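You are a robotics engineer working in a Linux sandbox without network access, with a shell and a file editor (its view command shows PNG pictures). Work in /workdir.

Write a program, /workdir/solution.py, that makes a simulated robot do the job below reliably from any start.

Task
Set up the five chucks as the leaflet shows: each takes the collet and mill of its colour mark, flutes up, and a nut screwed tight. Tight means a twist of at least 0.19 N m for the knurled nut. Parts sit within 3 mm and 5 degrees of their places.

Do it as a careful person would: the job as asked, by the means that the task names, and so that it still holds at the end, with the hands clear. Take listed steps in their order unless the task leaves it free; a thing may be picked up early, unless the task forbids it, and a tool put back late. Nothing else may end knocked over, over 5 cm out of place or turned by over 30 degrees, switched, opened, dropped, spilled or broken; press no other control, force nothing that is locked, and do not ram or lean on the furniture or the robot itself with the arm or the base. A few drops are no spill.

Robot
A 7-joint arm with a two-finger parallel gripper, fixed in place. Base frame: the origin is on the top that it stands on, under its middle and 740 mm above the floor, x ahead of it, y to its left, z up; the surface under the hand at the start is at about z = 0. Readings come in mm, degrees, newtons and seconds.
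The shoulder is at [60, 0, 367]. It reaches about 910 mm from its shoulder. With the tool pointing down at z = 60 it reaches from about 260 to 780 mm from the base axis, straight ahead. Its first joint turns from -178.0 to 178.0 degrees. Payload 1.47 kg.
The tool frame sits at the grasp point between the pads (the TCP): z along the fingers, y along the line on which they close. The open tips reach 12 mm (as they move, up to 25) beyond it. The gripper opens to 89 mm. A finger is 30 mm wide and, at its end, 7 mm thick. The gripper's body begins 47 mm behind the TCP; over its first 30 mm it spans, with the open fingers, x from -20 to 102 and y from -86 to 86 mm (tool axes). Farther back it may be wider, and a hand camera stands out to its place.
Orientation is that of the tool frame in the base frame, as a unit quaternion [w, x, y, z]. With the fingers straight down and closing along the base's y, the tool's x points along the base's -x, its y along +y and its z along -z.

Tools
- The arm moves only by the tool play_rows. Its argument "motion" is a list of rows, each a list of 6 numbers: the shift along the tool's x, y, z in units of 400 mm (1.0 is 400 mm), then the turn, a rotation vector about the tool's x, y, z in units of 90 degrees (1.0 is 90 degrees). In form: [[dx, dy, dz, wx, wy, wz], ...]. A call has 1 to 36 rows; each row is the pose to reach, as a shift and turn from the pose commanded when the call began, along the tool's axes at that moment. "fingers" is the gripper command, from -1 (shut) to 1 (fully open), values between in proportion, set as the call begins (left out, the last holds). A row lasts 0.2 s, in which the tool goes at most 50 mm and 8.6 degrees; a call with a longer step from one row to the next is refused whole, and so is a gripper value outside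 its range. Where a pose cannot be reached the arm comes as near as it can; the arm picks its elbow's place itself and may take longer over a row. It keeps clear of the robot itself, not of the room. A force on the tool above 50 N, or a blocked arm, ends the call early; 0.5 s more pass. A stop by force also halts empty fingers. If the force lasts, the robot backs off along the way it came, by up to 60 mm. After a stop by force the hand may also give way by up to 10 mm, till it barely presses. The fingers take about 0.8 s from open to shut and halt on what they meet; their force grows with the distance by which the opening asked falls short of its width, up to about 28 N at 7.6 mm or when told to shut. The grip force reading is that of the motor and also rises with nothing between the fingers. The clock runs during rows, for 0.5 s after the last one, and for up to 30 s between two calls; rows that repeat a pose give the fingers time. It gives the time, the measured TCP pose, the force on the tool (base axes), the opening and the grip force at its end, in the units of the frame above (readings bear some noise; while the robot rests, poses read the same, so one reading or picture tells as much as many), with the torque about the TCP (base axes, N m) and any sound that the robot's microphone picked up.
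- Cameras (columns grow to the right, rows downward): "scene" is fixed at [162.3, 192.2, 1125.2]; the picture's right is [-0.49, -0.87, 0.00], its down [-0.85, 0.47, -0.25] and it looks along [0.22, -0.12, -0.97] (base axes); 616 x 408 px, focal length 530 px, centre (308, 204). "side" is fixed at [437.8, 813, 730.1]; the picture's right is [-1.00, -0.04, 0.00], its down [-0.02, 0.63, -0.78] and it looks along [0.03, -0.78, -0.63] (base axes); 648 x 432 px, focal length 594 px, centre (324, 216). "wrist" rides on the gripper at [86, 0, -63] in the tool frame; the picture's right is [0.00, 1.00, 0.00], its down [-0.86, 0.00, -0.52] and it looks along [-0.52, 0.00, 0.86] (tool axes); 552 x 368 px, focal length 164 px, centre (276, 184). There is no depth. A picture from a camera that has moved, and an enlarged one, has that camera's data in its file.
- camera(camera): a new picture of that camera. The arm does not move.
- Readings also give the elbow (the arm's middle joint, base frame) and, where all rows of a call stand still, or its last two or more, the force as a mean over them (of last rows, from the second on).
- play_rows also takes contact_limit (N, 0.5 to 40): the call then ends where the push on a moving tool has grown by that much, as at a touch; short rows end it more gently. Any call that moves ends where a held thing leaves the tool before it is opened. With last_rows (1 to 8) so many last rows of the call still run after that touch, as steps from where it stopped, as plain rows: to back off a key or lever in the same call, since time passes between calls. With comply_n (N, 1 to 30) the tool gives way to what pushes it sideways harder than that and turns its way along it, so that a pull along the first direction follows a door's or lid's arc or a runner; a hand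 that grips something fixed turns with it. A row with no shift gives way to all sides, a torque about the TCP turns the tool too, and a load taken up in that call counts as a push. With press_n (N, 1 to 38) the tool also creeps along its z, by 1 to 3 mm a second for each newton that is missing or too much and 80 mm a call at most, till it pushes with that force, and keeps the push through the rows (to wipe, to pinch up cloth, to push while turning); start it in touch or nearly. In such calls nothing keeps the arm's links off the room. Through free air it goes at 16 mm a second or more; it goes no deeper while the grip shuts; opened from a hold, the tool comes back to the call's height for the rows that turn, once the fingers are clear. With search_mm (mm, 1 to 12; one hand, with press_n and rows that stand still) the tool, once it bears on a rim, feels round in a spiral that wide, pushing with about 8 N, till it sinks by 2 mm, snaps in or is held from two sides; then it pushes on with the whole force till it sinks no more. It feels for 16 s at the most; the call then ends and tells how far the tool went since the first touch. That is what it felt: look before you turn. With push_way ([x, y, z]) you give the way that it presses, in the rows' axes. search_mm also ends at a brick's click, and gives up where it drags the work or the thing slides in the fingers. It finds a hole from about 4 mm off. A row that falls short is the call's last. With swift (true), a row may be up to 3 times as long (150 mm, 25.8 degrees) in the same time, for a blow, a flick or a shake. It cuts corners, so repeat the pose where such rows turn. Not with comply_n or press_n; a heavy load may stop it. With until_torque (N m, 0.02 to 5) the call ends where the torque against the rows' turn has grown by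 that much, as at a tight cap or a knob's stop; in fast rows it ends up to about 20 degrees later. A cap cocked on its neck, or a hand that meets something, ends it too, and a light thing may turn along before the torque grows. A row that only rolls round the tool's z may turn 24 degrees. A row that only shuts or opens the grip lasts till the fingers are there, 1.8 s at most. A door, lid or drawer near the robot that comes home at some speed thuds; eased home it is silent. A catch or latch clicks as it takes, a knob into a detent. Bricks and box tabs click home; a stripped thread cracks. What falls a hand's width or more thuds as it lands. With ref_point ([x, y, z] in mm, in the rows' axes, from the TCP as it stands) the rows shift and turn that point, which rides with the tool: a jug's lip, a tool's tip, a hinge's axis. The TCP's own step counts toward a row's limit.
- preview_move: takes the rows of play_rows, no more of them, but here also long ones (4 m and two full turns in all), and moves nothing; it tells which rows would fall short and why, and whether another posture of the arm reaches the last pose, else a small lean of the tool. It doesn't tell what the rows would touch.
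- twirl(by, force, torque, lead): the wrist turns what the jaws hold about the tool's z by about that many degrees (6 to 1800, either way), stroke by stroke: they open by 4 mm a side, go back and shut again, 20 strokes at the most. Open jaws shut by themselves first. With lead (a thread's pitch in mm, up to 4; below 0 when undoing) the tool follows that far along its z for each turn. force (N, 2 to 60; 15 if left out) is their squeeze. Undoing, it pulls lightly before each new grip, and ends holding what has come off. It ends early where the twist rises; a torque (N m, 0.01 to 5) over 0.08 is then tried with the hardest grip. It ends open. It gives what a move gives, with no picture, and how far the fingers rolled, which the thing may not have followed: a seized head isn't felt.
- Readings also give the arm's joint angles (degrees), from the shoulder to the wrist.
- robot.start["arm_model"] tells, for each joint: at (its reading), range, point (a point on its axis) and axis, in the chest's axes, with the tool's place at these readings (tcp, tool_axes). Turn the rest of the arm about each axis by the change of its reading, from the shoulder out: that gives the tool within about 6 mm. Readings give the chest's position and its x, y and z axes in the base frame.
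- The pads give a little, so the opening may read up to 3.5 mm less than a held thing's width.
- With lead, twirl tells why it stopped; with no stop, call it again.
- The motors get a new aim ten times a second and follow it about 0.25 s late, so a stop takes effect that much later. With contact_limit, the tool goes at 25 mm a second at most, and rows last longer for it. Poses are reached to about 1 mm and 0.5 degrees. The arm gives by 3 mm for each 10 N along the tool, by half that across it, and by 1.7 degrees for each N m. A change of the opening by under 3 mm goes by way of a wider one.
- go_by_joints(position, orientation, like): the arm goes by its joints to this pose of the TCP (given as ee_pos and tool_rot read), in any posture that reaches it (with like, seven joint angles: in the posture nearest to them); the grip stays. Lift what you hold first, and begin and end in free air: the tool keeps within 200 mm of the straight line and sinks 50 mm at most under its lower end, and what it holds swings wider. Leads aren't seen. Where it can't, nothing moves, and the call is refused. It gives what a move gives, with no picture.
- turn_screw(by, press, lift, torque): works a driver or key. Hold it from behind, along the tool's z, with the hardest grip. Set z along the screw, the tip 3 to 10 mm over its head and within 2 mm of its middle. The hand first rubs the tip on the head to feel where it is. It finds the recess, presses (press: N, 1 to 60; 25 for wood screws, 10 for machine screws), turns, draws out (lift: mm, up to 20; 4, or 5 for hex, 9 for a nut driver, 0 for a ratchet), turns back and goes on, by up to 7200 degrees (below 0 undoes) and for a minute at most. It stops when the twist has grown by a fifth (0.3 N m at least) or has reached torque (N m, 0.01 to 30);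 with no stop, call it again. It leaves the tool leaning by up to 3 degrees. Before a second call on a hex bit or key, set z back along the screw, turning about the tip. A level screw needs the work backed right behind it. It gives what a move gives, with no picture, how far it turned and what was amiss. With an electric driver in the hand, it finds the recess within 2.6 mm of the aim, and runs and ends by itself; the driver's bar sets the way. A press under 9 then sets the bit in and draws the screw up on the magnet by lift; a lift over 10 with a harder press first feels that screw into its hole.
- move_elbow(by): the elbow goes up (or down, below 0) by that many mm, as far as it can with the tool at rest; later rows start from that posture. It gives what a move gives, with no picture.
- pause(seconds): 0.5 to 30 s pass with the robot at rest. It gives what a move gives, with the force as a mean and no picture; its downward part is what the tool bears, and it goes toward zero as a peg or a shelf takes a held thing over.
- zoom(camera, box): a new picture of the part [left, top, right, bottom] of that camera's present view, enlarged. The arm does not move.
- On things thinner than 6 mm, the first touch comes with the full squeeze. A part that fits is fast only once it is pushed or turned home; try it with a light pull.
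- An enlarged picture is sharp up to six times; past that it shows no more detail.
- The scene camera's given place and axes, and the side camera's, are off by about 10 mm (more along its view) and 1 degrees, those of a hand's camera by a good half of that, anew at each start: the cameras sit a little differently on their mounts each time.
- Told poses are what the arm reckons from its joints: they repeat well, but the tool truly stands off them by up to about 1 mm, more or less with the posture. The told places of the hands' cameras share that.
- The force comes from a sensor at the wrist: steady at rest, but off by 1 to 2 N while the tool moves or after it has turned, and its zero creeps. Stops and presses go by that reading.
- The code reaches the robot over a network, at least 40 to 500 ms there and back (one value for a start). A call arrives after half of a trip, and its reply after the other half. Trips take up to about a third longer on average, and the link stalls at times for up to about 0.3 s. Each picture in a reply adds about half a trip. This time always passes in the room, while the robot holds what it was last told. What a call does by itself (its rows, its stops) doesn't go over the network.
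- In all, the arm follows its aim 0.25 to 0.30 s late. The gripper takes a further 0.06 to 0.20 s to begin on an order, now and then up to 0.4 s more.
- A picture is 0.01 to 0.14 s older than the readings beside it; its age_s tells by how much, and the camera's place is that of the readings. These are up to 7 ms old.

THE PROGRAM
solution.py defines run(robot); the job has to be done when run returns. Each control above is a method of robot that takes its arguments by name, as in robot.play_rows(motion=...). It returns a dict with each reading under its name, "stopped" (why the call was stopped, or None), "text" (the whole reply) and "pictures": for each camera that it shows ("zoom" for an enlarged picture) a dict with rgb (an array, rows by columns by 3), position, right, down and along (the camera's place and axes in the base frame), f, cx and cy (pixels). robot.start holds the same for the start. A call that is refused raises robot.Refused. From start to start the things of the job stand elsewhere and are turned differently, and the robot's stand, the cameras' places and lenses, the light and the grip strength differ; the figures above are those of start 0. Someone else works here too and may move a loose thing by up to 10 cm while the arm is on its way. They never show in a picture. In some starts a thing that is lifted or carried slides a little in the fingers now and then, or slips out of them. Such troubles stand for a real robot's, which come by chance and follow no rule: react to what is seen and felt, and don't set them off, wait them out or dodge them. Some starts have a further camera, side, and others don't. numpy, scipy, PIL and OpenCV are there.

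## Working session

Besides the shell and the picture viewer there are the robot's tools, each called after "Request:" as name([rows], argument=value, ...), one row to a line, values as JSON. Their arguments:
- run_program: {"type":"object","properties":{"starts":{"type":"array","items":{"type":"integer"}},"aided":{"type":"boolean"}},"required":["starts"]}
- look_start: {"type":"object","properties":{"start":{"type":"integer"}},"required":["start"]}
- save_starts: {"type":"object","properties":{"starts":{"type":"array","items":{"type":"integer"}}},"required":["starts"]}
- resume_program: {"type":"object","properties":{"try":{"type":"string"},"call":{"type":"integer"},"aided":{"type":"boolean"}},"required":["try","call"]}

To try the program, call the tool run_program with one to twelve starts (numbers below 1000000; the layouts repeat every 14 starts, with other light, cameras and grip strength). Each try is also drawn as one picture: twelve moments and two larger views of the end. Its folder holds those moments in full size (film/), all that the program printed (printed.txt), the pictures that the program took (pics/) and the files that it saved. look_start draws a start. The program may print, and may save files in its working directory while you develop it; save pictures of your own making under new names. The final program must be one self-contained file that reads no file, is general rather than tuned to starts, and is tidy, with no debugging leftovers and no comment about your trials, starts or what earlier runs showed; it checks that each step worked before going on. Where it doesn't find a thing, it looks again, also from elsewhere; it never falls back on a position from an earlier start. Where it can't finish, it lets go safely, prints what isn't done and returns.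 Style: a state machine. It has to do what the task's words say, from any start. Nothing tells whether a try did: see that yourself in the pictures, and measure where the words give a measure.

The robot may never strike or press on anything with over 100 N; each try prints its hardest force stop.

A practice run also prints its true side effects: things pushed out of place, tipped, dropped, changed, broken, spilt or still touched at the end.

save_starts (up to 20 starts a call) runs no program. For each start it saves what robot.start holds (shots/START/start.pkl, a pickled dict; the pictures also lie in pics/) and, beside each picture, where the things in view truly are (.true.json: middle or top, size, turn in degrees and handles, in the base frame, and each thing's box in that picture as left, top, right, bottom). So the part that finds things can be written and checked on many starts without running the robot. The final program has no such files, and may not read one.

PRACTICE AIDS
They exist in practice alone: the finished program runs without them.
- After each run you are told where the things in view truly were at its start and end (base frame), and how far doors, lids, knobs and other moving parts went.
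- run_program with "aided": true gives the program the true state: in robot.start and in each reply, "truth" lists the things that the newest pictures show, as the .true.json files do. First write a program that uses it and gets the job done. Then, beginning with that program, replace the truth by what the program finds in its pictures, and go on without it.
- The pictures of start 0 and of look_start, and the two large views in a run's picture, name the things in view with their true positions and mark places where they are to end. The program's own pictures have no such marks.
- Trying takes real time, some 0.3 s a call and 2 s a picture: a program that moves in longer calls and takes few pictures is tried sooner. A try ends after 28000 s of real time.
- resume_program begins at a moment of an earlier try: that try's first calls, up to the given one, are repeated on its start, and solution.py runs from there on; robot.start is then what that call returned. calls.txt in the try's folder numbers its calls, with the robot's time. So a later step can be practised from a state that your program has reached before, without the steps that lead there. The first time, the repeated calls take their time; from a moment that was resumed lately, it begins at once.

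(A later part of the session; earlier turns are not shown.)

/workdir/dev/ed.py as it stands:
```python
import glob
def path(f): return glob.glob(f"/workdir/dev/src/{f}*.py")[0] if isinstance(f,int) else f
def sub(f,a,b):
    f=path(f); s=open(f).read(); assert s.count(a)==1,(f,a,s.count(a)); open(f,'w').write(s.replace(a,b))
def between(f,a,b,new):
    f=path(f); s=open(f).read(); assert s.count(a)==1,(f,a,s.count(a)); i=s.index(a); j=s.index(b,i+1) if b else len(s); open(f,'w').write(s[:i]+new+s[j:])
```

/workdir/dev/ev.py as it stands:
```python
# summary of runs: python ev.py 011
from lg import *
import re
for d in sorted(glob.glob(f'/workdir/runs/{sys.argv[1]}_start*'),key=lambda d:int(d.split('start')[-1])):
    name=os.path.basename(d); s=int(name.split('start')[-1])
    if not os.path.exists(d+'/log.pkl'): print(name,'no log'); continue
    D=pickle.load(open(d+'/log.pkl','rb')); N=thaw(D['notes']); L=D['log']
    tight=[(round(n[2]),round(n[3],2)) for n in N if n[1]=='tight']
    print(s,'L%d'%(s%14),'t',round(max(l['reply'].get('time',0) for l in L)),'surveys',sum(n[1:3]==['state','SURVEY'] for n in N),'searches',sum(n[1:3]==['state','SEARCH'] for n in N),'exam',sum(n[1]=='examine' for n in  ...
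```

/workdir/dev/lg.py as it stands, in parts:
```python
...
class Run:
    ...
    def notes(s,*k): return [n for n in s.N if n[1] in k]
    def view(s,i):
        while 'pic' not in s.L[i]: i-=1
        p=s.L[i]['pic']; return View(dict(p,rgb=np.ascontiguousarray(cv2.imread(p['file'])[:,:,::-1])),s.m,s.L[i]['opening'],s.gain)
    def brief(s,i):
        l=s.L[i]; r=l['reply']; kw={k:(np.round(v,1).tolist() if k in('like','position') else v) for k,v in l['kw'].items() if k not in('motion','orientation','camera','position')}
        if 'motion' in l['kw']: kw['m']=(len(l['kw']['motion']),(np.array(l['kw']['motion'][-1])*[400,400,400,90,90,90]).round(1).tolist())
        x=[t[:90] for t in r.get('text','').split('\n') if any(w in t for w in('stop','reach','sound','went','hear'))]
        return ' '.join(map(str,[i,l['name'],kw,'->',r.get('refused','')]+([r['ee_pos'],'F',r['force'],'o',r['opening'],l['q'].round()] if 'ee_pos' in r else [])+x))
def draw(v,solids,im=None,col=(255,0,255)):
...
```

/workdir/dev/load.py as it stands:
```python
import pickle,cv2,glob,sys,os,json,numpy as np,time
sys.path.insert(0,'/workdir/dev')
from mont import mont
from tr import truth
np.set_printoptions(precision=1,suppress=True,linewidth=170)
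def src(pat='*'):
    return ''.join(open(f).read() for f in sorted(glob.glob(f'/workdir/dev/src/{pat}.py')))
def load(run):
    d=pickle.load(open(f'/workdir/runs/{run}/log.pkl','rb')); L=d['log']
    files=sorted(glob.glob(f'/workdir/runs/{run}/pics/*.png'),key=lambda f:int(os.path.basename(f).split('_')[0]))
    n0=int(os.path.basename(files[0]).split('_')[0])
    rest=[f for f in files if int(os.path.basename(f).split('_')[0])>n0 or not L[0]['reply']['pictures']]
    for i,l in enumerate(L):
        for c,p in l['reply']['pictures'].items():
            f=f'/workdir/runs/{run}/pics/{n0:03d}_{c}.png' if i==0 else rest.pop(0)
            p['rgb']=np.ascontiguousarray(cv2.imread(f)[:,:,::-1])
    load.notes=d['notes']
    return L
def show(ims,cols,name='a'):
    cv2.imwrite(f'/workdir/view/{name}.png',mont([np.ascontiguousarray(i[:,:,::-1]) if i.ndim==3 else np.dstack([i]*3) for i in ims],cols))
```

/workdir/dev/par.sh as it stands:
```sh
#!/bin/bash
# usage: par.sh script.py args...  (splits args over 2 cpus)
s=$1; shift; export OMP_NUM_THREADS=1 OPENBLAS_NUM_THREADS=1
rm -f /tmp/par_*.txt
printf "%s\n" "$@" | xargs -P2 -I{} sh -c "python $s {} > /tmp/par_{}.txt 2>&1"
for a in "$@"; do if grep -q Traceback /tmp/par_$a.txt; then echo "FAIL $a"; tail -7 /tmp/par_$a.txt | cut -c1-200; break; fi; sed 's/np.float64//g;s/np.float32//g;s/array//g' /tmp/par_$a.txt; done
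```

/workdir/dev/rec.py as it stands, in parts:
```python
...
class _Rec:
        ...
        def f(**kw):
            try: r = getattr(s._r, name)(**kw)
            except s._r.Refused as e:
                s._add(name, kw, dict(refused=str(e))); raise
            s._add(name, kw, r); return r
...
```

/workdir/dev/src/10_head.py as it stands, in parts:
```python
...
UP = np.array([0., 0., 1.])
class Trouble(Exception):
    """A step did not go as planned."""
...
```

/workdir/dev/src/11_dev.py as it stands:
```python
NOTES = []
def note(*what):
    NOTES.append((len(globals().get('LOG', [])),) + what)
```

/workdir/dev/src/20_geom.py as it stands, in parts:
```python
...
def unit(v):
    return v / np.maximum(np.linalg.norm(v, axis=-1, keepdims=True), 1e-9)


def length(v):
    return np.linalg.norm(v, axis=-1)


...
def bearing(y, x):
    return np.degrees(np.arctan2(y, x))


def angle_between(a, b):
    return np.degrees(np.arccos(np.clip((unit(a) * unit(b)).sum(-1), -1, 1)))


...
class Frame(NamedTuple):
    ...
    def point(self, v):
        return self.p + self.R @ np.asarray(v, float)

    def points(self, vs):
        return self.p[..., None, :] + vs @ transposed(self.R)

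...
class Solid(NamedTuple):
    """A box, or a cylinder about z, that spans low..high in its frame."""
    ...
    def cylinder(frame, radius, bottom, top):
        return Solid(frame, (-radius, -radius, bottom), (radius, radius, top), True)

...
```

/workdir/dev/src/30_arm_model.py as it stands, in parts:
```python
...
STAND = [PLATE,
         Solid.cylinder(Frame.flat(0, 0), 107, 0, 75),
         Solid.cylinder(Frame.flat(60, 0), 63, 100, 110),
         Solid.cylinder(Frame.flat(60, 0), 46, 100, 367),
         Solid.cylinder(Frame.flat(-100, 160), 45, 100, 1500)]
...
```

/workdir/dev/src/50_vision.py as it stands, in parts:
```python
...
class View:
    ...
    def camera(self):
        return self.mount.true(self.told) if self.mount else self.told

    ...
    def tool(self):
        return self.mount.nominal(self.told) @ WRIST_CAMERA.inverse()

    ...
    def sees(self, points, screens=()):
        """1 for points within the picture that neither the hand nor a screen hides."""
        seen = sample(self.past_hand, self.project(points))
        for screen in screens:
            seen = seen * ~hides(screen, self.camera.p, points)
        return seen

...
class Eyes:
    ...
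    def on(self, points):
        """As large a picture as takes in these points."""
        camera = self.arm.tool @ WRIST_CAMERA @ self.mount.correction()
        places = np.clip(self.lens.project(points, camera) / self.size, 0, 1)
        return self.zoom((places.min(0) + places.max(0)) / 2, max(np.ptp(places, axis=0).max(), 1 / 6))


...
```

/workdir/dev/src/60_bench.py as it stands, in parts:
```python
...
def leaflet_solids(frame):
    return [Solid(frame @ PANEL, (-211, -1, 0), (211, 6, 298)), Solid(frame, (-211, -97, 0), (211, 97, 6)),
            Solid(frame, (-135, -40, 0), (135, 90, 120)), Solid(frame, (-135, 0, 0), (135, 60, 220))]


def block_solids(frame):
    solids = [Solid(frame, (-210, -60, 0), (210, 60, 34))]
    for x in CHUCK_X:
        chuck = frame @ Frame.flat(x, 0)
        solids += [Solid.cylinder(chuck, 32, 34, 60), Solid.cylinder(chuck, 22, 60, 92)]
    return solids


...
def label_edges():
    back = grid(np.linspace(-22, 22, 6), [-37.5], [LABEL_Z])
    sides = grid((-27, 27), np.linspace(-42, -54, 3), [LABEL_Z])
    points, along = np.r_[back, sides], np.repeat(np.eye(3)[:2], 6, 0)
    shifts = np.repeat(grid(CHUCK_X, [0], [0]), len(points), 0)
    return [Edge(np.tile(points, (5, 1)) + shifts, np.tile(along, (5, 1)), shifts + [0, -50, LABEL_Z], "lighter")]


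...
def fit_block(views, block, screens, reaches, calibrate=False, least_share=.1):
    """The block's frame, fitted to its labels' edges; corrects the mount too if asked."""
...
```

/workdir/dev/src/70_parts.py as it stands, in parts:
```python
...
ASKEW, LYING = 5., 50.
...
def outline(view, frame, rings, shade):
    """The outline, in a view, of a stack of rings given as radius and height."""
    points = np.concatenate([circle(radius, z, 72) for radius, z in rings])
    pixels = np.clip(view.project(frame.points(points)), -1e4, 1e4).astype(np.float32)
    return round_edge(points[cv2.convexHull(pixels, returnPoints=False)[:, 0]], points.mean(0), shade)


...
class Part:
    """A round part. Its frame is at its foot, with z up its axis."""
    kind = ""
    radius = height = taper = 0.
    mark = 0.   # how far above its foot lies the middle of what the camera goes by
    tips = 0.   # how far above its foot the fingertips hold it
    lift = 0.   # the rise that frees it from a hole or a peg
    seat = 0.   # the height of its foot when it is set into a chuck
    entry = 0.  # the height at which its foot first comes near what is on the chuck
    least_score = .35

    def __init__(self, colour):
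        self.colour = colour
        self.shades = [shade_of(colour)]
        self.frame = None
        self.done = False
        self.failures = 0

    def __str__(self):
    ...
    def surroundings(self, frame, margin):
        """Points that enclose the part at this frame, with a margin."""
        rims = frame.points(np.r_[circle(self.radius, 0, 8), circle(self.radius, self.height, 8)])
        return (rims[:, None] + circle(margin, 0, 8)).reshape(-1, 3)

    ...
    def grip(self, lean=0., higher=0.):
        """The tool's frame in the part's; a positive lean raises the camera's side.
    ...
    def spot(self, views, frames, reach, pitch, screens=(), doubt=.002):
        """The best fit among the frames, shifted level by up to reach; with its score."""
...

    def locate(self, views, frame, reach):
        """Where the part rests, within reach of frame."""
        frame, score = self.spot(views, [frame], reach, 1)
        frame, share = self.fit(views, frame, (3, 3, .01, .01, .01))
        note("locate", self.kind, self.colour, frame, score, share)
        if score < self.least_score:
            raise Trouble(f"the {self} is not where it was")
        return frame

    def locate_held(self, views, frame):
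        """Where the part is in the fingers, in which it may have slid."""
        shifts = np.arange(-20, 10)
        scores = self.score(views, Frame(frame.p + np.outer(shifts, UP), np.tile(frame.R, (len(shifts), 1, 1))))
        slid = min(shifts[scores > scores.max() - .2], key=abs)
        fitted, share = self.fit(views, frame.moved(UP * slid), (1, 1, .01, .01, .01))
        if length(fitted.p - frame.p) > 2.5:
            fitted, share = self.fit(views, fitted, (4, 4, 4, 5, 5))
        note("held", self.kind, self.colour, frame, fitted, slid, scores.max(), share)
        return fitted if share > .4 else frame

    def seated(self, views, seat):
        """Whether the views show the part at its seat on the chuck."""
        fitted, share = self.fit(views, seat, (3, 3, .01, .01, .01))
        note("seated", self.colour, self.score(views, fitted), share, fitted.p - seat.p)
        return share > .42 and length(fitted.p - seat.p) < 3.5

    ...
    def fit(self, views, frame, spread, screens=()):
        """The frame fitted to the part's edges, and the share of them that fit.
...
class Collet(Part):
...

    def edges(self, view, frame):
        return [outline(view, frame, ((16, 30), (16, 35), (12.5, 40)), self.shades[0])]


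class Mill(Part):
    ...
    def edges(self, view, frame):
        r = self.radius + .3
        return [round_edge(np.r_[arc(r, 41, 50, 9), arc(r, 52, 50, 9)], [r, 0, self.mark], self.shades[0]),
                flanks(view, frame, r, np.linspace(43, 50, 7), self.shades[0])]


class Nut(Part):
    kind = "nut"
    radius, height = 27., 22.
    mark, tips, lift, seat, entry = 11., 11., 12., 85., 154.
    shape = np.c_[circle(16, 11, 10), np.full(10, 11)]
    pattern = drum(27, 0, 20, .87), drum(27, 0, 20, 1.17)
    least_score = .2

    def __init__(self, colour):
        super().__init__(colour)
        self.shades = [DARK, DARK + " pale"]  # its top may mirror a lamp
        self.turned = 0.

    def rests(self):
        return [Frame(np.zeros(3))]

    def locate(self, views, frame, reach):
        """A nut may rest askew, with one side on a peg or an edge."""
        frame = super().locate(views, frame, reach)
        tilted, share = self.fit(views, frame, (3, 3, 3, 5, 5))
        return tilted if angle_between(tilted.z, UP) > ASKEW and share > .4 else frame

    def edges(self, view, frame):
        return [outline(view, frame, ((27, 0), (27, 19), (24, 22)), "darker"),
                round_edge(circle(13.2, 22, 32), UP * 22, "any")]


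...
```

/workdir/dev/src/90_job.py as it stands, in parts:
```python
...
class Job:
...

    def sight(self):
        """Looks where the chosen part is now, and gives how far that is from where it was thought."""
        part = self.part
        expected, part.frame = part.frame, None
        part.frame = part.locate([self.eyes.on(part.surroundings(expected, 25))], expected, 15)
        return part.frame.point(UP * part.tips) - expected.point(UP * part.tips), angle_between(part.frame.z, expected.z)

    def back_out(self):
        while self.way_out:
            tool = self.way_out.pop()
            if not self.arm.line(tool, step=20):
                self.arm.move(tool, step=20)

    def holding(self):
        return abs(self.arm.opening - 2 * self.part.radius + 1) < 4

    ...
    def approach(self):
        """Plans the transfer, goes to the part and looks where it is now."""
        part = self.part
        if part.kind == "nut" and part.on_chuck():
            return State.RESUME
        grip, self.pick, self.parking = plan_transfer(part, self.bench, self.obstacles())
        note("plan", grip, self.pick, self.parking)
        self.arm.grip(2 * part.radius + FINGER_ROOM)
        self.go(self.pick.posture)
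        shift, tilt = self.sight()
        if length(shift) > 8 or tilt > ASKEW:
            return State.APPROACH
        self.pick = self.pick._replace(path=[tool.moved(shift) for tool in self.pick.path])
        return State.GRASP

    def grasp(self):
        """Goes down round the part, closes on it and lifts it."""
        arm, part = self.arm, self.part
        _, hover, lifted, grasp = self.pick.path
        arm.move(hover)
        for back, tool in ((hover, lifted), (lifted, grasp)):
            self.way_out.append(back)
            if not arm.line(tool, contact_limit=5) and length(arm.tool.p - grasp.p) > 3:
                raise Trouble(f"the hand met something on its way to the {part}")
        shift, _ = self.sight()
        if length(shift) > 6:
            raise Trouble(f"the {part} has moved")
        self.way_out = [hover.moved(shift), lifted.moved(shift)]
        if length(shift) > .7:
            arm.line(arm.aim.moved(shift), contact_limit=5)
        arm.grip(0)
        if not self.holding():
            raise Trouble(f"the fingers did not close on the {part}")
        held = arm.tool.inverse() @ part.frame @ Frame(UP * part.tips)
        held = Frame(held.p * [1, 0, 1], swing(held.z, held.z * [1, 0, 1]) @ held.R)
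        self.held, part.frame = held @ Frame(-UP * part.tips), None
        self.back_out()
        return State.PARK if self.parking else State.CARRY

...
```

Request:
run_program(starts=[102,101,111,106], aided=true)

```text
start 102: the program ran to its end; ended at 1212 s after 624 calls; force stops 0; side effects: none; picture: runs/011_start102/film.png
truly, at the start (base frame, mm): chuck setting block middle [400.0, 64.0, 46.0], turned -136.0 degrees; red-topped collet middle [517.0, 0.0, 20.0], turned 40.0 degrees; red-banded mill middle [624.0, 337.0, 47.0], turned -135.0 degrees; yellow-topped collet middle [534.0, 448.0, 20.0], turned -3.0 degrees; yellow-banded mill middle [783.0, 179.0, 41.0], turned -135.0 degrees; green-topped collet middle [789.0, 20.0, 20.0], turned 90.0 degrees; green-banded mill middle [704.0, 258.0, 51.0], turned -135.0 degrees; blue-topped collet middle [624.0, 102.0, 20.0], turned 10.0 degrees; blue-banded mill middle [664.0, 298.0, 43.0], turned -135.0 degrees; white-topped collet middle [849.0, 263.0, 20.0], turned 50.0 degrees; white-banded mill middle [743.0, 219.0, 48.0], turned -135.0 degrees; knurled nut middle [175.0, -105.0, 19.0], turned -134.0 degrees; knurled nut middle [188.0, 70.0, 11.0], turned -125.0 degrees; knurled nut middle [369.0, -294.0, 11.0], turned 103.0 degrees; knurled nut middle [399.0, -96.0, 11.0], turned -30.0 degrees; knurled nut middle [272.0, -322.0, 16.0], turned 125.0 degrees
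truly, at the end (base frame, mm): chuck setting block middle [400.0, 64.0, 46.0], turned -136.0 degrees; red-topped collet middle [518.0, 178.0, 82.0], turned 35.0 degrees; red-banded mill middle [518.0, 178.0, 104.0], turned -142.0 degrees; yellow-topped collet middle [459.0, 121.0, 82.0], turned -22.0 degrees; yellow-banded mill middle [459.0, 121.0, 98.0], turned -150.0 degrees; green-topped collet middle [400.0, 64.0, 82.0], turned 67.0 degrees; green-banded mill middle [400.0, 64.0, 108.0], turned -165.0 degrees; blue-topped collet middle [342.0, 7.0, 82.0], turned -18.0 degrees; blue-banded mill middle [342.0, 7.0, 100.0], turned -150.0 degrees; white-topped collet middle [282.0, -51.0, 82.0], turned 142.0 degrees; white-banded mill middle [282.0, -50.0, 105.0], turned -45.0 degrees; knurled nut middle [459.0, 121.0, 92.0], turned 56.0 degrees; knurled nut middle [517.0, 178.0, 92.0], turned 26.0 degrees; knurled nut middle [341.0, 7.0, 91.0], turned -22.0 degrees; knurled nut middle [400.0, 64.0, 92.0], turned 151.0 degrees; knurled nut middle [282.0, -50.0, 92.0], turned -39.0 degrees
grasp: the nut of the white chuck has moved
grasp: the nut of the white chuck has moved
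grasp: the nut of the white chuck has moved
grasp: the nut of the white chuck has moved
grasp: the nut of the white chuck has moved
calls 625 wall 1748 cpu 126

start 101: the program ran to its end; ended at 1228 s after 606 calls; force stops 0; side effects: none; picture: runs/011_start101/film.png
truly, at the start (base frame, mm): chuck setting block middle [298.0, 133.0, 46.0], turned -51.0 degrees; red-topped collet middle [777.0, 188.0, 20.0], turned -73.0 degrees; red-banded mill middle [571.0, 304.0, 47.0], turned -132.0 degrees; yellow-topped collet middle [365.0, 297.0, 20.0], turned -103.0 degrees; yellow-banded mill middle [738.0, 154.0, 41.0], turned -132.0 degrees; green-topped collet middle [500.0, 124.0, 20.0], turned -10.0 degrees; green-banded mill middle [654.0, 229.0, 51.0], turned -132.0 degrees; blue-topped collet middle [817.0, -52.0, 20.0], turned -102.0 degrees; blue-banded mill middle [613.0, 267.0, 43.0], turned -132.0 degrees; white-topped collet middle [803.0, 34.0, 20.0], turned -107.0 degrees; white-banded mill middle [696.0, 192.0, 48.0], turned -132.0 degrees; knurled nut middle [176.0, -18.0, 11.0], turned -103.0 degrees; knurled nut middle [189.0, -350.0, 19.0], turned -77.0 degrees; knurled nut middle [200.0, -205.0, 19.0], turned -137.0 degrees; knurled nut middle [265.0, -84.0, 11.0], turned -11.0 degrees; knurled nut middle [313.0, -190.0, 11.0], turned -65.0 degrees
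truly, at the end (base frame, mm): chuck setting block middle [298.0, 133.0, 46.0], turned -51.0 degrees; red-topped collet middle [197.0, 261.0, 82.0], turned -142.0 degrees; red-banded mill middle [197.0, 261.0, 104.0], turned -117.0 degrees; yellow-topped collet middle [247.0, 197.0, 82.0], turned -94.0 degrees; yellow-banded mill middle [247.0, 197.0, 98.0], turned -102.0 degrees; green-topped collet middle [298.0, 133.0, 82.0], turned -2.0 degrees; green-banded mill middle [298.0, 133.0, 108.0], turned -140.0 degrees; blue-topped collet middle [350.0, 69.0, 82.0], turned 139.0 degrees; blue-banded mill middle [350.0, 69.0, 100.0], turned -155.0 degrees; white-topped collet middle [401.0, 5.0, 82.0], turned 44.0 degrees; white-banded mill middle [401.0, 5.0, 105.0], turned -132.0 degrees; knurled nut middle [196.0, 261.0, 91.0], turned 120.0 degrees; knurled nut middle [349.0, 69.0, 92.0], turned -171.0 degrees; knurled nut middle [298.0, 133.0, 92.0], turned 70.0 degrees; knurled nut middle [247.0, 197.0, 92.0], turned -149.0 degrees; knurled nut middle [400.0, 4.0, 92.0], turned 77.0 degrees
carry: a move by the joints ended early
park: a move through free air ended early
calls 607 wall 1813 cpu 127

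start 111: the program ran to its end; ended at 887 s after 551 calls; force stops 0; side effects: none; picture: runs/011_start111/film.png
truly, at the start (base frame, mm): chuck setting block middle [370.0, -195.0, 46.0], turned 180.0 degrees; red-topped collet middle [528.0, -313.0, 20.0], turned 20.0 degrees; red-banded mill middle [730.0, -153.0, 47.0], turned 180.0 degrees; yellow-topped collet middle [476.0, -22.0, 20.0], turned -118.0 degrees; yellow-banded mill middle [730.0, -377.0, 41.0], turned 180.0 degrees; green-topped collet middle [295.0, -297.0, 20.0], turned -105.0 degrees; green-banded mill middle [730.0, -265.0, 51.0], turned 180.0 degrees; blue-topped collet middle [724.0, 32.0, 20.0], turned 48.0 degrees; blue-banded mill middle [730.0, -209.0, 43.0], turned 180.0 degrees; white-topped collet middle [650.0, -540.0, 20.0], turned 133.0 degrees; white-banded mill middle [730.0, -321.0, 48.0], turned 180.0 degrees; knurled nut middle [98.0, -175.0, 19.0], turned 176.0 degrees; knurled nut middle [15.0, -212.0, 19.0], turned 176.0 degrees; knurled nut middle [92.0, -260.0, 19.0], turned 176.0 degrees; knurled nut middle [-130.0, -306.0, 11.0], turned -165.0 degrees; knurled nut middle [23.0, -384.0, 17.0], turned -156.0 degrees
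truly, at the end (base frame, mm): chuck setting block middle [370.0, -195.0, 46.0], turned 180.0 degrees; red-topped collet middle [535.0, -195.0, 82.0], turned 31.0 degrees; red-banded mill middle [535.0, -195.0, 104.0], turned 165.0 degrees; yellow-topped collet middle [452.0, -195.0, 82.0], turned -153.0 degrees; yellow-banded mill middle [453.0, -195.0, 98.0], turned -150.0 degrees; green-topped collet middle [370.0, -196.0, 82.0], turned -91.0 degrees; green-banded mill middle [371.0, -196.0, 108.0], turned 172.0 degrees; blue-topped collet middle [288.0, -195.0, 82.0], turned 19.0 degrees; blue-banded mill middle [288.0, -195.0, 100.0], turned -142.0 degrees; white-topped collet middle [206.0, -195.0, 82.0], turned -74.0 degrees; white-banded mill middle [206.0, -195.0, 105.0], turned 30.0 degrees; knurled nut middle [206.0, -195.0, 91.0], turned -80.0 degrees; knurled nut middle [452.0, -195.0, 92.0], turned -5.0 degrees; knurled nut middle [370.0, -195.0, 92.0], turned 2.0 degrees; knurled nut middle [534.0, -195.0, 92.0], turned 81.0 degrees; knurled nut middle [288.0, -195.0, 92.0], turned 72.0 degrees
grasp: the nut of the green chuck has moved
calls 552 wall 1492 cpu 117

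start 106: the program ran to its end; ended at 1066 s after 629 calls; force stops 0; side effects: none; picture: runs/011_start106/film.png
truly, at the start (base frame, mm): chuck setting block middle [243.0, -340.0, 46.0], turned -85.0 degrees; red-topped collet middle [357.0, -354.0, 20.0], turned -9.0 degrees; red-banded mill middle [193.0, 16.0, 47.0], turned -86.0 degrees; yellow-topped collet middle [112.0, -296.0, 20.0], turned -140.0 degrees; yellow-banded mill middle [417.0, 32.0, 41.0], turned -86.0 degrees; green-topped collet middle [532.0, -70.0, 20.0], turned -21.0 degrees; green-banded mill middle [305.0, 24.0, 51.0], turned -86.0 degrees; blue-topped collet middle [108.0, -148.0, 20.0], turned 32.0 degrees; blue-banded mill middle [249.0, 20.0, 43.0], turned -86.0 degrees; white-topped collet middle [482.0, 115.0, 20.0], turned -32.0 degrees; white-banded mill middle [361.0, 28.0, 48.0], turned -86.0 degrees; knurled nut middle [190.0, -614.0, 19.0], turned -92.0 degrees; knurled nut middle [410.0, -615.0, 16.0], turned 89.0 degrees; knurled nut middle [275.0, -616.0, 19.0], turned -92.0 degrees; knurled nut middle [224.0, -746.0, 16.0], turned 130.0 degrees; knurled nut middle [400.0, -727.0, 16.0], turned 87.0 degrees
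truly, at the end (base frame, mm): chuck setting block middle [243.0, -340.0, 46.0], turned -85.0 degrees; red-topped collet middle [230.0, -177.0, 82.0], turned -16.0 degrees; red-banded mill middle [230.0, -177.0, 104.0], turned -139.0 degrees; yellow-topped collet middle [236.0, -259.0, 82.0], turned -94.0 degrees; yellow-banded mill middle [236.0, -259.0, 98.0], turned -161.0 degrees; green-topped collet middle [242.0, -340.0, 82.0], turned -110.0 degrees; green-banded mill middle [242.0, -340.0, 108.0], turned -138.0 degrees; blue-topped collet middle [249.0, -422.0, 82.0], turned 47.0 degrees; blue-banded mill middle [249.0, -422.0, 100.0], turned -152.0 degrees; white-topped collet middle [256.0, -504.0, 82.0], turned -110.0 degrees; white-banded mill middle [256.0, -504.0, 105.0], turned -153.0 degrees; knurled nut middle [236.0, -258.0, 92.0], turned 55.0 degrees; knurled nut middle [243.0, -340.0, 92.0], turned 170.0 degrees; knurled nut middle [250.0, -422.0, 92.0], turned 57.0 degrees; knurled nut middle [256.0, -503.0, 92.0], turned -141.0 degrees; knurled nut middle [229.0, -176.0, 92.0], turned -179.0 degrees
grasp: the collet of the red chuck is not where it was
calls 630 wall 1775 cpu 142
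```

```bash
cd /workdir/dev && python ev.py 011; python lg.py 011_101; python - <<'E'
from lg import *
R=Run('011_101'); i=R.notes('trouble')[0][0]
for k in range(i-4,i+3): print(R.brief(k)[:260])
i=R.notes('trouble')[1][0]
for k in range(i-3,i+3): print(R.brief(k)[:260])
for n in R.notes('stroke','creep','tight')[:14]: print(n[0],n[1],round(n[2]),round(n[3],2),end=' | ')
print()
def tr(R,i,kind,p):
    T=[t for t in R.L[i]['reply'].get('truth',[]) if kind in t['name']]
    t=min(T,key=lambda t:length(t['centre']-p)); return t['centre'],t['tilt']
ims=[]
for s in ('011_102','011_111'):
    R=Run(s)
    for t in R.notes('trouble')[:2]:
        for n in [n for n in R.notes('locate') if n[0]<=t[0]][-2:]:
            v=R.view(n[0]-1); p=Nut('red'); f,sh=p.fit([v],n[4],(3,3,3,5,5))
            print(s,n[0],n[4].p,round(n[5],2),round(n[6],2),f.point(UP*11),round(angle_between(f.z,UP)),round(sh,2),tr(R,n[0]-1,'nut',n[4].p))
            ims.append(draw(v,[Solid.cylinder(n[4],27,0,22)]))
show([ims[k] for k in (0,1,4,5)],2)
E
```

```text
101 L3 t 1228 surveys 3 searches 3 exam 2 feel 0 ref 0 1065/0.30 1073/0.33 1078/0.33 1075/0.30 1076/0.33
102 L4 t 1211 surveys 1 searches 1 exam 0 feel 0 ref 0 1074/0.72 1072/0.32 1081/0.33 1070/0.36 1082/0.34
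106 L8 t 1066 surveys 2 searches 2 exam 1 feel 6 ref 0 1074/0.30 1081/0.31 1067/0.30 1071/0.33 1072/0.30
111 L13 t 887 surveys 1 searches 1 exam 0 feel 0 ref 0 1071/0.30 1074/0.32 1078/0.30 1080/0.68 1072/0.32
[118, 'trouble', 'CARRY', 'a move by the joints ended early']
[510, 'trouble', 'PARK', 'a move through free air ended early']
114 play_rows {'m': (1, [3.6, 0.0, -19.7, 0.0, 0.0, 0.0])} ->  [801.0, 34.3, 71.7] F [-0.1, -0.3, -1.0] o 31.2 [  8.  70. -11.  52.  10.  48.   7.]
115 play_rows {'m': (3, [0.0, 0.0, -60.0, 0.0, 0.0, 0.0])} ->  [790.9, 35.3, 130.9] F [0.3, -0.8, -1.2] o 31.2 [ 10.  61. -11.  60.  10.  50.   7.]
116 go_by_joints {'like': [15.6, 28.9, -16.5, 77.9, 6.8, 64.4, 6.8]} ->  [710.3, 31.8, 350.6] F [0.1, -0.1, -1.7] o 31.2 [ 14.  29. -14.  78.   5.  64.   8.]
117 go_by_joints {'like': [-17.0, -11.3, 19.9, 163.1, 18.8, 18.7, -29.5]} ->  [398.7, 3.5, 165.6] F [0.0, -0.9, -0.1] o 0.0 [-16. -11.  18. 163.  18.  18. -29.] heard: thud stopped: the held thing left the tool; the commanded pose is now the measured one
118 pause {'seconds': 0.5} ->  [398.7, 3.5, 165.6] F [-0.1, -0.6, -0.1] o 0.0 [-16. -11.  18. 163.  18.  18. -29.]
119 play_rows {'fingers': -0.05405405405405406, 'm': (1, [0.0, 0.0, 0.0, 0.0, 0.0, 0.0])} ->  [398.7, 3.5, 165.5] F [0.0, -0.8, -0.1] o 42.6 [-16. -11.  18. 163.  18.  18. -29.]
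120 go_by_joints {'like': [10.0, -22.4, 0.0, 133.7, -0.0, 48.7, 0.0]} ->  [493.5, 76.5, 400.6] F [0.1, -0.6, -0.4] o 42.6 [ 10. -22.   0. 134.   0.  48.   0.]
507 play_rows {'m': (3, [0.0, 0.0, -60.0, 0.0, 0.0, 0.0])} ->  [209.9, -20.6, 96.4] F [0.3, -0.1, -1.9] o 53.2 [ 56.  -2. -63. 166.  -4.  44.   1.]
508 go_by_joints {'like': [-16.9, 19.4, -2.0, 140.0, -23.5, 47.6, -17.5]} ->  [332.0, -151.2, 83.1] F [0.0, -0.2, 0.4] o 52.4 [-16.  19.  -3. 140. -23.  48. -18.]
509 play_rows {'m': (1, [0.0, 0.0, -0.0, 0.0, 0.0, 0.0])} ->  [331.3, -150.3, 83.0] F [-0.3, -0.7, -0.1] o 0.0 [-16.  19.  -3. 140. -23.  48. -18.] stopped in row 1: the held thing left the tool; the commanded pose is now the measured one
510 pause {'seconds': 0.5} ->  [331.3, -150.4, 83.0] F [-0.2, -0.4, -0.1] o 0.0 [-16.  19.  -3. 140. -23.  48. -18.]
511 play_rows {'fingers': 0.4414414414414416, 'm': (1, [0.0, 0.0, 0.0, 0.0, 0.0, 0.0])} ->  [331.3, -150.4, 83.0] F [-0.3, -0.3, 0.2] o 64.2 [-16.  19.  -3. 140. -23.  48. -18.]
512 play_rows {'m': (1, [-0.1, 0.7, 0.5, -0.1, 0.0, -0.1])} ->  [332.0, -151.6, 83.1] F [-0.3, 0.1, -0.4] o 64.2 [-16.  20.  -3. 140. -23.  48. -18.]
326 stroke 240 0.05 | 331 stroke 480 0.02 | 336 stroke 720 0.02 | 341 stroke 960 0.05 | 346 stroke 1000 0.01 | 347 stroke 1062 -0.17 | 348 creep 1065 0.3 | 349 tight 1065 0.3 | 372 stroke 240 0.01 | 377 stroke 480 0.02 | 382 stroke 720 0.02 | 387 stroke 960 0.06 | 392 stroke 1000 0.03 | 393 stroke 1064 -0.23 | 
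011_102 317 [ 267.4 -318.8    3.1] 0.98 0.56 [ 271.3 -322.2   15.7] 12 0.79 ([272.0, -322.0, 16.0], 12)
011_102 321 [ 284.1 -330.5    5. ] 0.82 0.32 [ 286.7 -333.8   17.8] 9 0.28 ([272.0, -322.0, 16.0], 12)
011_102 508 [ 269.5 -320.2    4.6] 0.99 0.76 [ 271.5 -322.    15.7] 12 0.78 ([272.0, -322.0, 16.0], 12)
011_102 512 [ 281.2 -331.7    5. ] 0.86 0.25 [ 282.9 -332.5   15.5] 9 0.25 ([272.0, -322.0, 16.0], 12)
011_111 373 [  91.5 -259.4    8. ] 0.99 0.83 [  91.3 -259.2   18.5] 1 0.85 ([92.0, -260.0, 19.0], 0)
011_111 377 [ 101.3 -267.4    8. ] 0.25 0.14 [ 102.1 -267.5   19. ] 8 0.24 ([92.0, -260.0, 19.0], 0)
```

View /workdir/view/a.png

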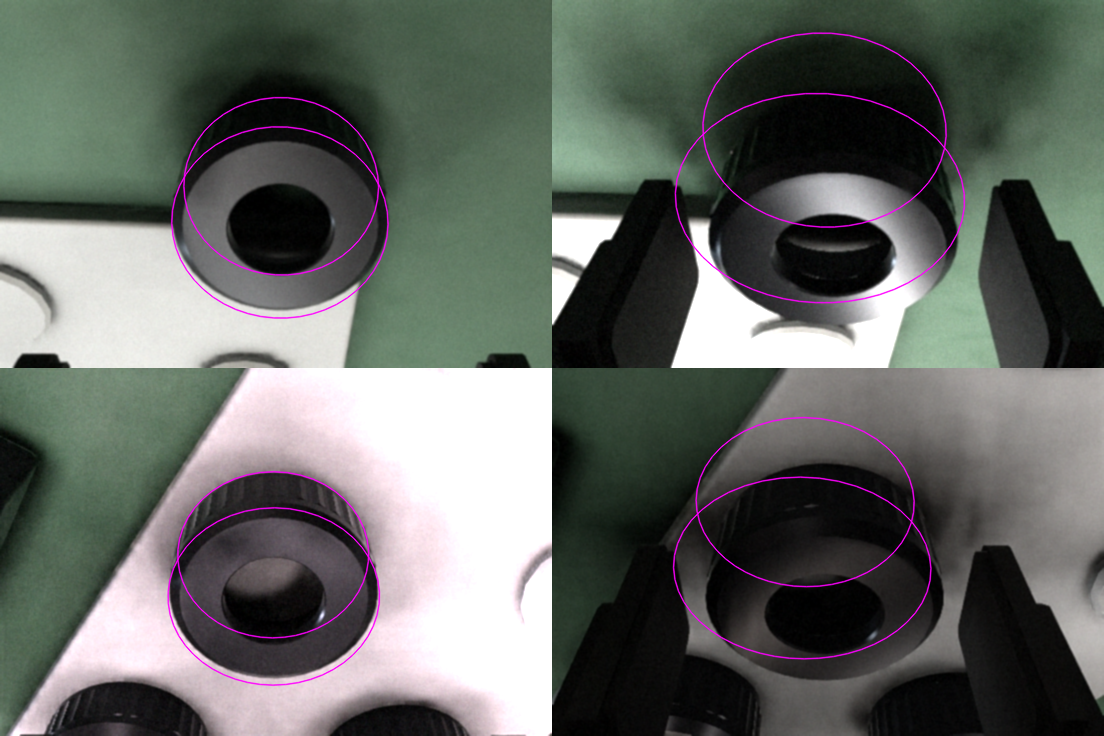

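```bash
cd /workdir/dev && python - <<'E'
from lg import *
for s in ('011_102','011_111'):
    R=Run(s)
    for n in R.notes('stroke','creep','tight'):
        if n[2]>990: print('%d %.2f(%.2f)'%(n[2],n[3],R.L[n[0]-1]['reply']['wrist_torque'][2]),end='\n' if n[1]=='tight' else ' | ')
for s in ('011_101','011_106'):
    R=Run(s)
    for n in R.notes('examine'):
        T=[(t['centre'],t['tilt']) for t in R.L[n[0]-1]['reply'].get('truth',[]) if n[2] in t['name'] and length(t['centre']-n[4].p)<60]
        print(s,n[:4],n[4].p,n[4].z,np.round(n[5:],2).tolist(),T)
for s in ('011_101','011_106','011_102','011_111'):
    R=Run(s)
    for n in R.notes('held'):
        p={K.kind:K for K in (Collet,Mill,Nut)}[n[2]](n[3]); mid=n[4].point(UP*p.height/2)
        t=min([t for t in R.L[n[0]-1]['reply'].get('truth',[]) if n[2] in t['name']],key=lambda t:length(t['centre']-mid))
        e=t['centre']-mid; e2=t['centre']-n[5].point(UP*p.height/2)
        if length(e)>2.2 or length(e2)>2.2 or t['tilt']>1 or n[8]<.5: print(s,n[0],n[2:4],'true-belief',e,'tilt',t['tilt'],'true-fit',e2,round(angle_between(n[5].z,UP),1),np.round(n[6:],2).tolist())
    print(s,[round(n[2]-n[3],1) for n in R.notes('foot')])
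E
```

```text
1000 0.00(0.04) | 1059 -0.30(-0.26) | 1062 0.21(0.25) | 1065 0.29(0.33) | 1068 0.27(0.31) | 1071 -0.02(0.02) | 1074 0.72(0.76) | 1074 0.72(0.00)
1000 0.07(0.06) | 1069 -0.21(-0.22) | 1072 0.32(0.31) | 1072 0.32(0.01)
1000 0.08(0.04) | 1077 -0.19(-0.23) | 1080 0.33(0.29) | 1080 0.33(0.01)
1000 0.08(0.05) | 1064 -0.06(-0.09) | 1067 0.09(0.06) | 1070 0.36(0.33) | 1070 0.36(0.02)
1000 0.09(0.04) | 1076 -0.08(-0.13) | 1079 0.26(0.21) | 1082 0.34(0.29) | 1082 0.34(0.00)
1000 0.01(0.02) | 1065 -0.21(-0.20) | 1068 0.19(0.20) | 1071 0.30(0.31) | 1071 0.30(0.01)
1000 0.03(0.04) | 1065 -0.12(-0.11) | 1068 0.26(0.27) | 1071 0.29(0.30) | 1074 0.32(0.33) | 1074 0.32(0.01)
1000 -0.01(0.02) | 1069 -0.28(-0.25) | 1072 0.23(0.26) | 1075 0.27(0.30) | 1078 0.30(0.33) | 1078 0.30(-0.01)
1000 0.02(0.04) | 1064 -0.29(-0.27) | 1067 0.26(0.28) | 1070 0.27(0.29) | 1073 0.28(0.30) | 1076 0.01(0.03) | 1079 0.68(0.70) | 1079 0.68(-0.02)
1000 0.01(0.01) | 1062 -0.19(-0.19) | 1065 0.21(0.21) | 1068 0.29(0.29) | 1071 0.32(0.32) | 1071 0.32(0.01)
011_101 [165, 'examine', 'collet', 'white'] [490.   61.4  12.5] [-0.2  1.   0.1] [0.75, 0.74] [([486.0, 81.0, 14.0], 82)]
011_101 [557, 'examine', 'nut', 'red'] [ 324.2 -168.3    1. ] [-0. -0.  1.] [1.0, 0.8] [([325.0, -168.0, 11.0], 0)]
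011_106 [104, 'examine', 'collet', 'red'] [ 337.5 -417.5   -1.5] [ 0. -0.  1.] [1.0, 0.61] [([337.0, -420.0, 20.0], 0)]
011_101 [np.float64(-0.1), np.float64(0.4), np.float64(0.3), np.float64(0.1), np.float64(0.0), np.float64(0.2), np.float64(0.0), np.float64(0.3), np.float64(0.3), np.float64(-0.0), np.float64(0.7), np.float64(0.5), np.float64(0.9), np.float64(1.3), np.float64(1.5)]
011_106 187 ['collet', 'blue'] true-belief [-3.2  5.5  1. ] tilt 0 true-fit [-3.6 -0.1  1.7] 2.4 [0.0, 0.73, 0.89]
011_106 210 ['collet', 'red'] true-belief [-0.4 -1.6  1.2] tilt 0 true-fit [ 0.2 -2.7  1.2] 0.1 [0.0, 0.95, 0.96]
011_106 268 ['mill', 'green'] true-belief [-0.6 -1.   0.6] tilt 0 true-fit [-1.1 -1.9  0.6] 0.1 [0.0, 1.0, 0.56]
011_106 312 ['mill', 'red'] true-belief [ 0.9 -1.1  1.2] tilt 1 true-fit [ 0.2 -1.8  1.2] 0.2 [0.0, 1.0, 0.62]
011_106 335 ['nut', 'yellow'] true-belief [-0.2 -2.9 -0.3] tilt 0 true-fit [ 0.6 -3.2 -0.3] 0.1 [0.0, 0.42, 0.55]
011_106 385 ['nut', 'blue'] true-belief [-0.4 -1.  -0.1] tilt 0 true-fit [ 0.  -2.7 -0.1] 0.0 [0.0, 0.49, 0.57]
011_106 456 ['nut', 'green'] true-belief [-2.4 -1.3 -0. ] tilt 0 true-fit [-1.8 -2.2 -0. ] 0.1 [0.0, 0.64, 0.58]
011_106 524 ['nut', 'white'] true-belief [-2.1 -1.9  0.2] tilt 0 true-fit [-1.5 -2.7  0.2] 0.0 [0.0, 0.73, 0.67]
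011_106 593 ['nut', 'red'] true-belief [ 1.5 -3.5 -1. ] tilt 0 true-fit [ 1.9 -2.2 -1. ] 0.1 [0.0, 0.55, 0.56]
011_106 [np.float64(0.0), np.float64(-0.2), np.float64(-0.2), np.float64(0.1), np.float64(0.3), np.float64(-0.2), np.float64(-0.5), np.float64(39.3), np.float64(-1.1), np.float64(38.8), np.float64(-0.9), np.float64(39.5), np.float64(-0.3), np.float64(7.7), np.float64(0.9), np.float64(6.7), np.float64(0.4), np.float64(3.6), np.float64(0.1), np.float64(7.5), np.float64(0.8)]
011_102 [np.float64(0.1), np.float64(-0.0), np.float64(0.2), np.float64(0.4), np.float64(-0.1), np.float64(-0.0), np.float64(0.4), np.float64(0.3), np.float64(0.3), np.float64(0.1), np.float64(-1.1), np.float64(0.2), np.float64(-0.0), np.float64(0.1), np.float64(1.0)]
011_111 402 ['nut', 'yellow'] true-belief [ 0.  -0.2 -0. ] tilt 0 true-fit [-0.4 -0.5 -2. ] 0.0 [2.0, 0.78, 0.37]
011_111 [np.float64(0.3), np.float64(-0.1), np.float64(0.2), np.float64(-0.0), np.float64(-0.2), np.float64(0.0), np.float64(1.1), np.float64(0.4), np.float64(0.2), np.float64(0.1), np.float64(0.7), np.float64(0.3), np.float64(0.3), np.float64(0.9), np.float64(0.4)]
```

```bash
cd /workdir/dev && cat > k1.py <<'E'
from lg import *
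KIND={K.kind:K for K in (Collet,Mill,Nut)}
def true_near(R,i,kind,mid):
    T=[t for t in R.L[i]['reply'].get('truth',[]) if kind in t['name']]
    return min(T,key=lambda t:length(t['centre']-mid)) if T else None
if __name__=='__main__':
  for s in sys.argv[1:]:
    R=Run(s); tb=[t for t in R.L[0]['reply']['truth'] if 'block' in t['name']][0]
    print(s,'bias',R.bias,'mount',np.round(R.m.error,2).tolist(),'block err',[(n[2].p-tb['centre'])[:2].round(1).tolist() for n in R.notes('bench')],[n[3] for n in R.notes('block fit')], 'views',sum(l['name']=='zoom' for l in R.L[:R.notes('mount')[0][0]]))
    E=[]
    for n in R.notes('locate'):
        p=KIND[n[2]](n[3]); mid=n[4].point(UP*p.height/2); t=true_near(R,n[0]-1,n[2],mid)
        if t is None or t['tilt']>2 or n[6]<.5: continue
        h=unit(R.L[n[0]-1]['tool'].R[:,0]*[1,1,0]); e=mid-t['centre']; E.append([*e,e@h,e@np.cross(h,UP)])
    print('   locate',np.median(E,0),np.std(E,0))
    print('   held y',np.array([n[2].point(UP*30)[1] for n in R.notes('aim')]))
    print('   sounds',set(t for l in R.L for t in l['reply'].get('text','').split('\n') if 'heard' in t))
E
./par.sh k1.py 011_106 011_101 011_102 011_111; python lg.py 011_106 176 190 | cut -c1-170
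```

```text
011_106 bias [ 0.3 -1.4  0.1] mount [4.42, -7.89, 3.3, -0.02, 0.06, -0.02] block err [[0.9, 1.0], [1.2, 1.0]] [(0.81), (0.73), (0.53), (0.9), (0.91), (0.99)] views 14
   locate [ 0.1  0.8 -0.   0.2 -1.3] [0.9 1.2 0.4 0.7 0.6]
   held y [-1.1 -1.4 -1.  -2.4 -1.1 -0.9 -0.9 -0.9 -0.8 -1.  -0.8 -1.  -1.  -1.  -1.1]
   sounds set()
011_101 bias [ 0.9 -0.4  0. ] mount [-5.94, 2.06, -7.03, 0.54, -0.25, 0.1] block err [[0.3, -0.4], [0.3, -0.6], [0.2, -0.5]] [(0.41), (0.6), (0.91), (0.88), (0.89), (0.98), (0.87)] views 14
   locate [-0.5 -0.6 -0.  -0.6  0.4] [0.5 0.4 0.3 0.5 0.4]
   held y [0.2 0.2 0.3 0.5 0.3 0.2 0.2 0.2 0.3 0.1 0.2 0.3 0.3 0.2 0.2]
   sounds {'heard: thud'}
011_102 bias [-0.6 -0.2 -0. ] mount [3.79, 4.6, -3.45, 0.7, -0.22, 0.07] block err [[-0.3, -0.6]] [(0.94), (1.0), (0.99), (0.99), (0.98)] views 14
   locate [-0.3 -0.3 -0.  -0.2  0.3] [0.6 0.3 0.1 0.6 0.4]
   held y [ 0.2  0.2  0.1 -0.   0.2  0.   0.2  0.1  0.2  0.1  0.   0.1  0.2  0.2 -0. ]
   sounds set()
011_111 bias [ 0.6 -1.2  0.1] mount [-1.07, -6.03, -3.83, 0.0, 0.1, -0.14] block err [[-0.5, -0.3]] [(0.77), (0.95), (0.93), (1.0), (1.0)] views 16
   locate [-0.6  0.4 -0.  -0.9  0.5] [0.5 0.6 0.1 0.4 0.3]
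   held y [ 0.1  0.2  0.   0.1  0.   0.1  0.  -0.   0.2 -0.   0.2  0.  -0.   0.2  0.2]
   sounds set()
176 play_rows {'contact_limit': 5, 'm': (2, [-0.0, -0.0, 60.0, 0.0, 0.0, 0.0])} ->  [110.9, -156.6, 69.0] F [0.0, -0.1, 0.1] o 43.9 [-74.  15.  -2. 156.   6.  47.   1.]
177 play_rows {'contact_limit': 5, 'm': (1, [12.3, 0.0, 15.8, 0.0, 0.0, 0.0])} ->  [110.7, -156.5, 48.9] F [0.1, 0.1, 0.1] o 43.9 [-74.  20.  -1. 155.   7.  43.   0.]
178 zoom {'box': [202, 167, 331, 253]} -> 
179 play_rows {'contact_limit': 5, 'm': (1, [4.4, 1.9, -3.4, 0.0, 0.0, 0.0])} ->  [109.4, -163.4, 49.1] F [0.0, 0.0, 0.0] o 43.9 [-74.  20.  -2. 154.   6.  44.   0.]
180 play_rows {'fingers': -1.0, 'm': (1, [0.0, 0.0, 0.0, 0.0, 0.0, 0.0])} ->  [109.5, -163.4, 49.0] F [0.4, 0.2, 0.6] o 31.7 [-74.  20.  -2. 154.   6.  44.   0.]
181 play_rows {'m': (1, [-12.3, 0.0, -15.8, 0.0, 0.0, 0.0])} ->  [109.5, -162.7, 68.5] F [0.0, 0.3, -1.8] o 31.7 [-74.  16.  -2. 155.   6.  47.   1.]
182 play_rows {'m': (3, [-0.0, 0.0, -60.0, 0.0, 0.0, 0.0])} ->  [114.2, -199.1, 116.4] F [0.0, 0.0, -1.4] o 31.7 [-74.   9.  -4. 149.   4.  60.   2.]
  # ['state', 'CARRY', 'collet of the blue chuck']
183 go_by_joints {'like': [-68.8, 17.7, -8.6, 122.5, 5.4, 78.1, 1.5]} ->  [145.5, -315.1, 176.2] F [-0.1, 0.4, -1.6] o 31.7 [-68.  18. -10. 122.   6.  78.   1.]
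184 go_by_joints {'like': [-64.8, 44.0, -1.8, 81.7, 1.9, 92.4, 0.5]} ->  [255.3, -429.5, 162.9] F [-0.1, 0.4, -1.6] o 31.7 [-62.  44.  -5.  82.   4.  93.  -1.]
185 zoom {'box': [97, 9, 455, 248]} -> 
  # ['state', 'INSERT', 'collet of the blue chuck']
186 zoom {'box': [194, 153, 342, 251]} -> 
187 play_rows {'m': (1, [4.9, 2.1, -3.9, -0.6, -2.4, 0.5])} ->  [255.5, -436.1, 163.2] F [0.0, 0.1, -1.5] o 31.7 [-63.  48.  -5.  76.   3.  97.  -0.]
188 play_rows {'contact_limit': 4, 'm': (1, [19.6, -0.4, 22.9, -0.0, -0.0, 0.0])} ->  [255.6, -436.2, 132.8] F [-0.3, 0.0, -1.4] o 31.7 [-64.  51.  -3.  76.   2.  94.   0
189 play_rows {'contact_limit': 4, 'm': (7, [6.5, -0.1, 7.6, -0.0, -0.0, 0.0])} ->  [255.8, -436.8, 123.0] F [0.4, -0.5, -1.2] o 31.7 [-64.  52.  -3.  76.   2.  93.   0.]
```

```bash
cd /workdir/dev && python - <<'E'
from ed import *
between(70,"    def locate(self, views, frame, reach):\n        \"\"\"Where","    def locate_held(",'''    def refit(self, views, frame):
        return self.fit(views, frame, (3, 3, .01, .01, .01))

    def locate(self, views, frame, reach):
        """Where the part rests, within reach of frame."""
        spotted, score = self.spot(views, [frame], reach, 1)
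        (frame, share), (moved, moved_share) = self.refit(views, frame), self.refit(views, spotted)
        if moved_share > share + .1:
            frame, share = moved, moved_share
        note("locate", self.kind, self.colour, frame, score, share)
        if min(score, share) < .35:
            raise Trouble(f"the {self} is not where it was")
        return frame

''')
between(70,"    def locate(self, views, frame, reach):\n        \"\"\"A nut","    def edges(self, view, frame):\n        return [outline(view, frame, ((27",'''    def refit(self, views, frame):
        """A nut may rest askew, with one side on a peg or an edge."""
        level = super().refit(views, frame)
        tilted = self.fit(views, level[0], (3, 3, 3, 5, 5))
        return tilted if angle_between(tilted[0].z, UP) > ASKEW and tilted[1] > level[1] else level

''')
sub(70,"    least_score = .35\n",""); sub(70,"    least_score = .2\n","")
sub(70,"fitted, share = self.fit(views, seat, (3, 3, .01, .01, .01))","fitted, share = self.refit(views, seat)")
between(90,"        shift, _ = self.sight()\n","        arm.grip(0)\n        if not self.holding():\n            raise Trouble(f\"the fingers did not close","")
between(90,"    def sight(self):","    def back_out","")
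sub(90,'''        shift, tilt = self.sight()
        if length(shift) > 8 or tilt > ASKEW:
''','''        expected, part.frame = part.frame, None
        part.frame = part.locate([self.eyes.on(part.surroundings(expected, 25))], expected, 15)
        shift = part.frame.point(UP * part.tips) - expected.point(UP * part.tips)
        if length(shift) > 8 or angle_between(part.frame.z, expected.z) > ASKEW:
''')
E
cat > k2.py <<'E'
from k1 import *
np.set_printoptions(precision=2)
for s in sys.argv[1:]:
    R=Run(s); block=R.notes('bench')[0][2]; scr=STAND[:4]+leaflet_solids(R.notes('bench')[0][3][0])[:1]; i0=R.notes('mount')[0][0]
    V=[R.view(i) for i,l in enumerate(R.L[:i0]) if l['name']=='zoom']; tb=[t for t in R.L[0]['reply']['truth'] if 'block' in t['name']][0]
    print(s,[np.array(n[2]) for n in R.notes('block fit')][1:4])
    for k in range(3):
        block=fit_block(V,block,scr,(4,2,1.5),True); print('  ',R.m.error,(block.p-tb['centre'])[:2],NOTES[-1][3])
    print('  ',[int(v.sees(block.points(label_edges()[0].points),scr+block_solids(block)[1:]).sum()) for v in V])
    print('  ',[(round(angle_between(v.camera.p-block.p,UP)),round(bearing(v.tool.R[1,0],v.tool.R[0,0]))) for v in V[8:]])
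E
./par.sh k2.py 011_106 011_101
```

```text
011_106 [([ 3.86, -0.82, -0.01,  0.77, -0.62,  1.55, -0.  , -0.02, -0.01]), ([ 4.82, -4.47, -0.08,  1.41, -8.42,  3.5 , -0.38,  0.38,  0.13]), ([-0.37, -0.26,  0.17,  4.42, -7.89,  3.3 , -0.02,  0.06, -0.02])]
   [ 4.63 -7.85  3.33 -0.01  0.03 -0.04] [0.94 1.07] 0.93
   [ 4.54 -7.87  3.34 -0.01  0.05 -0.03] [0.95 1.07] 0.91
   [ 4.6  -7.86  3.32 -0.01  0.04 -0.04] [0.96 1.07] 0.92
   [0, 5, 6, 22, 24, 52, 0, 3, 60, 60, 60, 58, 8, 60]
   [(6, 18), (36, -44), (45, -78), (17, -67), (24, -89), (9, -152)]
011_101 [([-5.51,  0.22, -1.15, -4.02,  1.81, -4.18,  0.26, -0.4 ,  0.45]), ([ 0.03,  4.29,  0.94, -6.14,  1.99, -7.08,  0.54, -0.24,  0.15]), ([ 0.21,  5.14, -0.17, -5.94,  2.06, -7.03,  0.54, -0.25,  0.1 ])]
   [-6.02  1.99 -7.07  0.53 -0.26  0.07] [ 0.2  -0.25] 0.99
   [-6.04  1.97 -7.06  0.53 -0.26  0.08] [ 0.2  -0.25] 0.99
   [-6.06  1.97 -7.06  0.53 -0.26  0.08] [ 0.2  -0.25] 0.99
   [0, 15, 0, 38, 0, 0, 0, 11, 60, 60, 60, 11, 18, 60]
   [(3, 107), (31, 51), (46, 14), (18, 25), (28, 12), (3, -56)]
```

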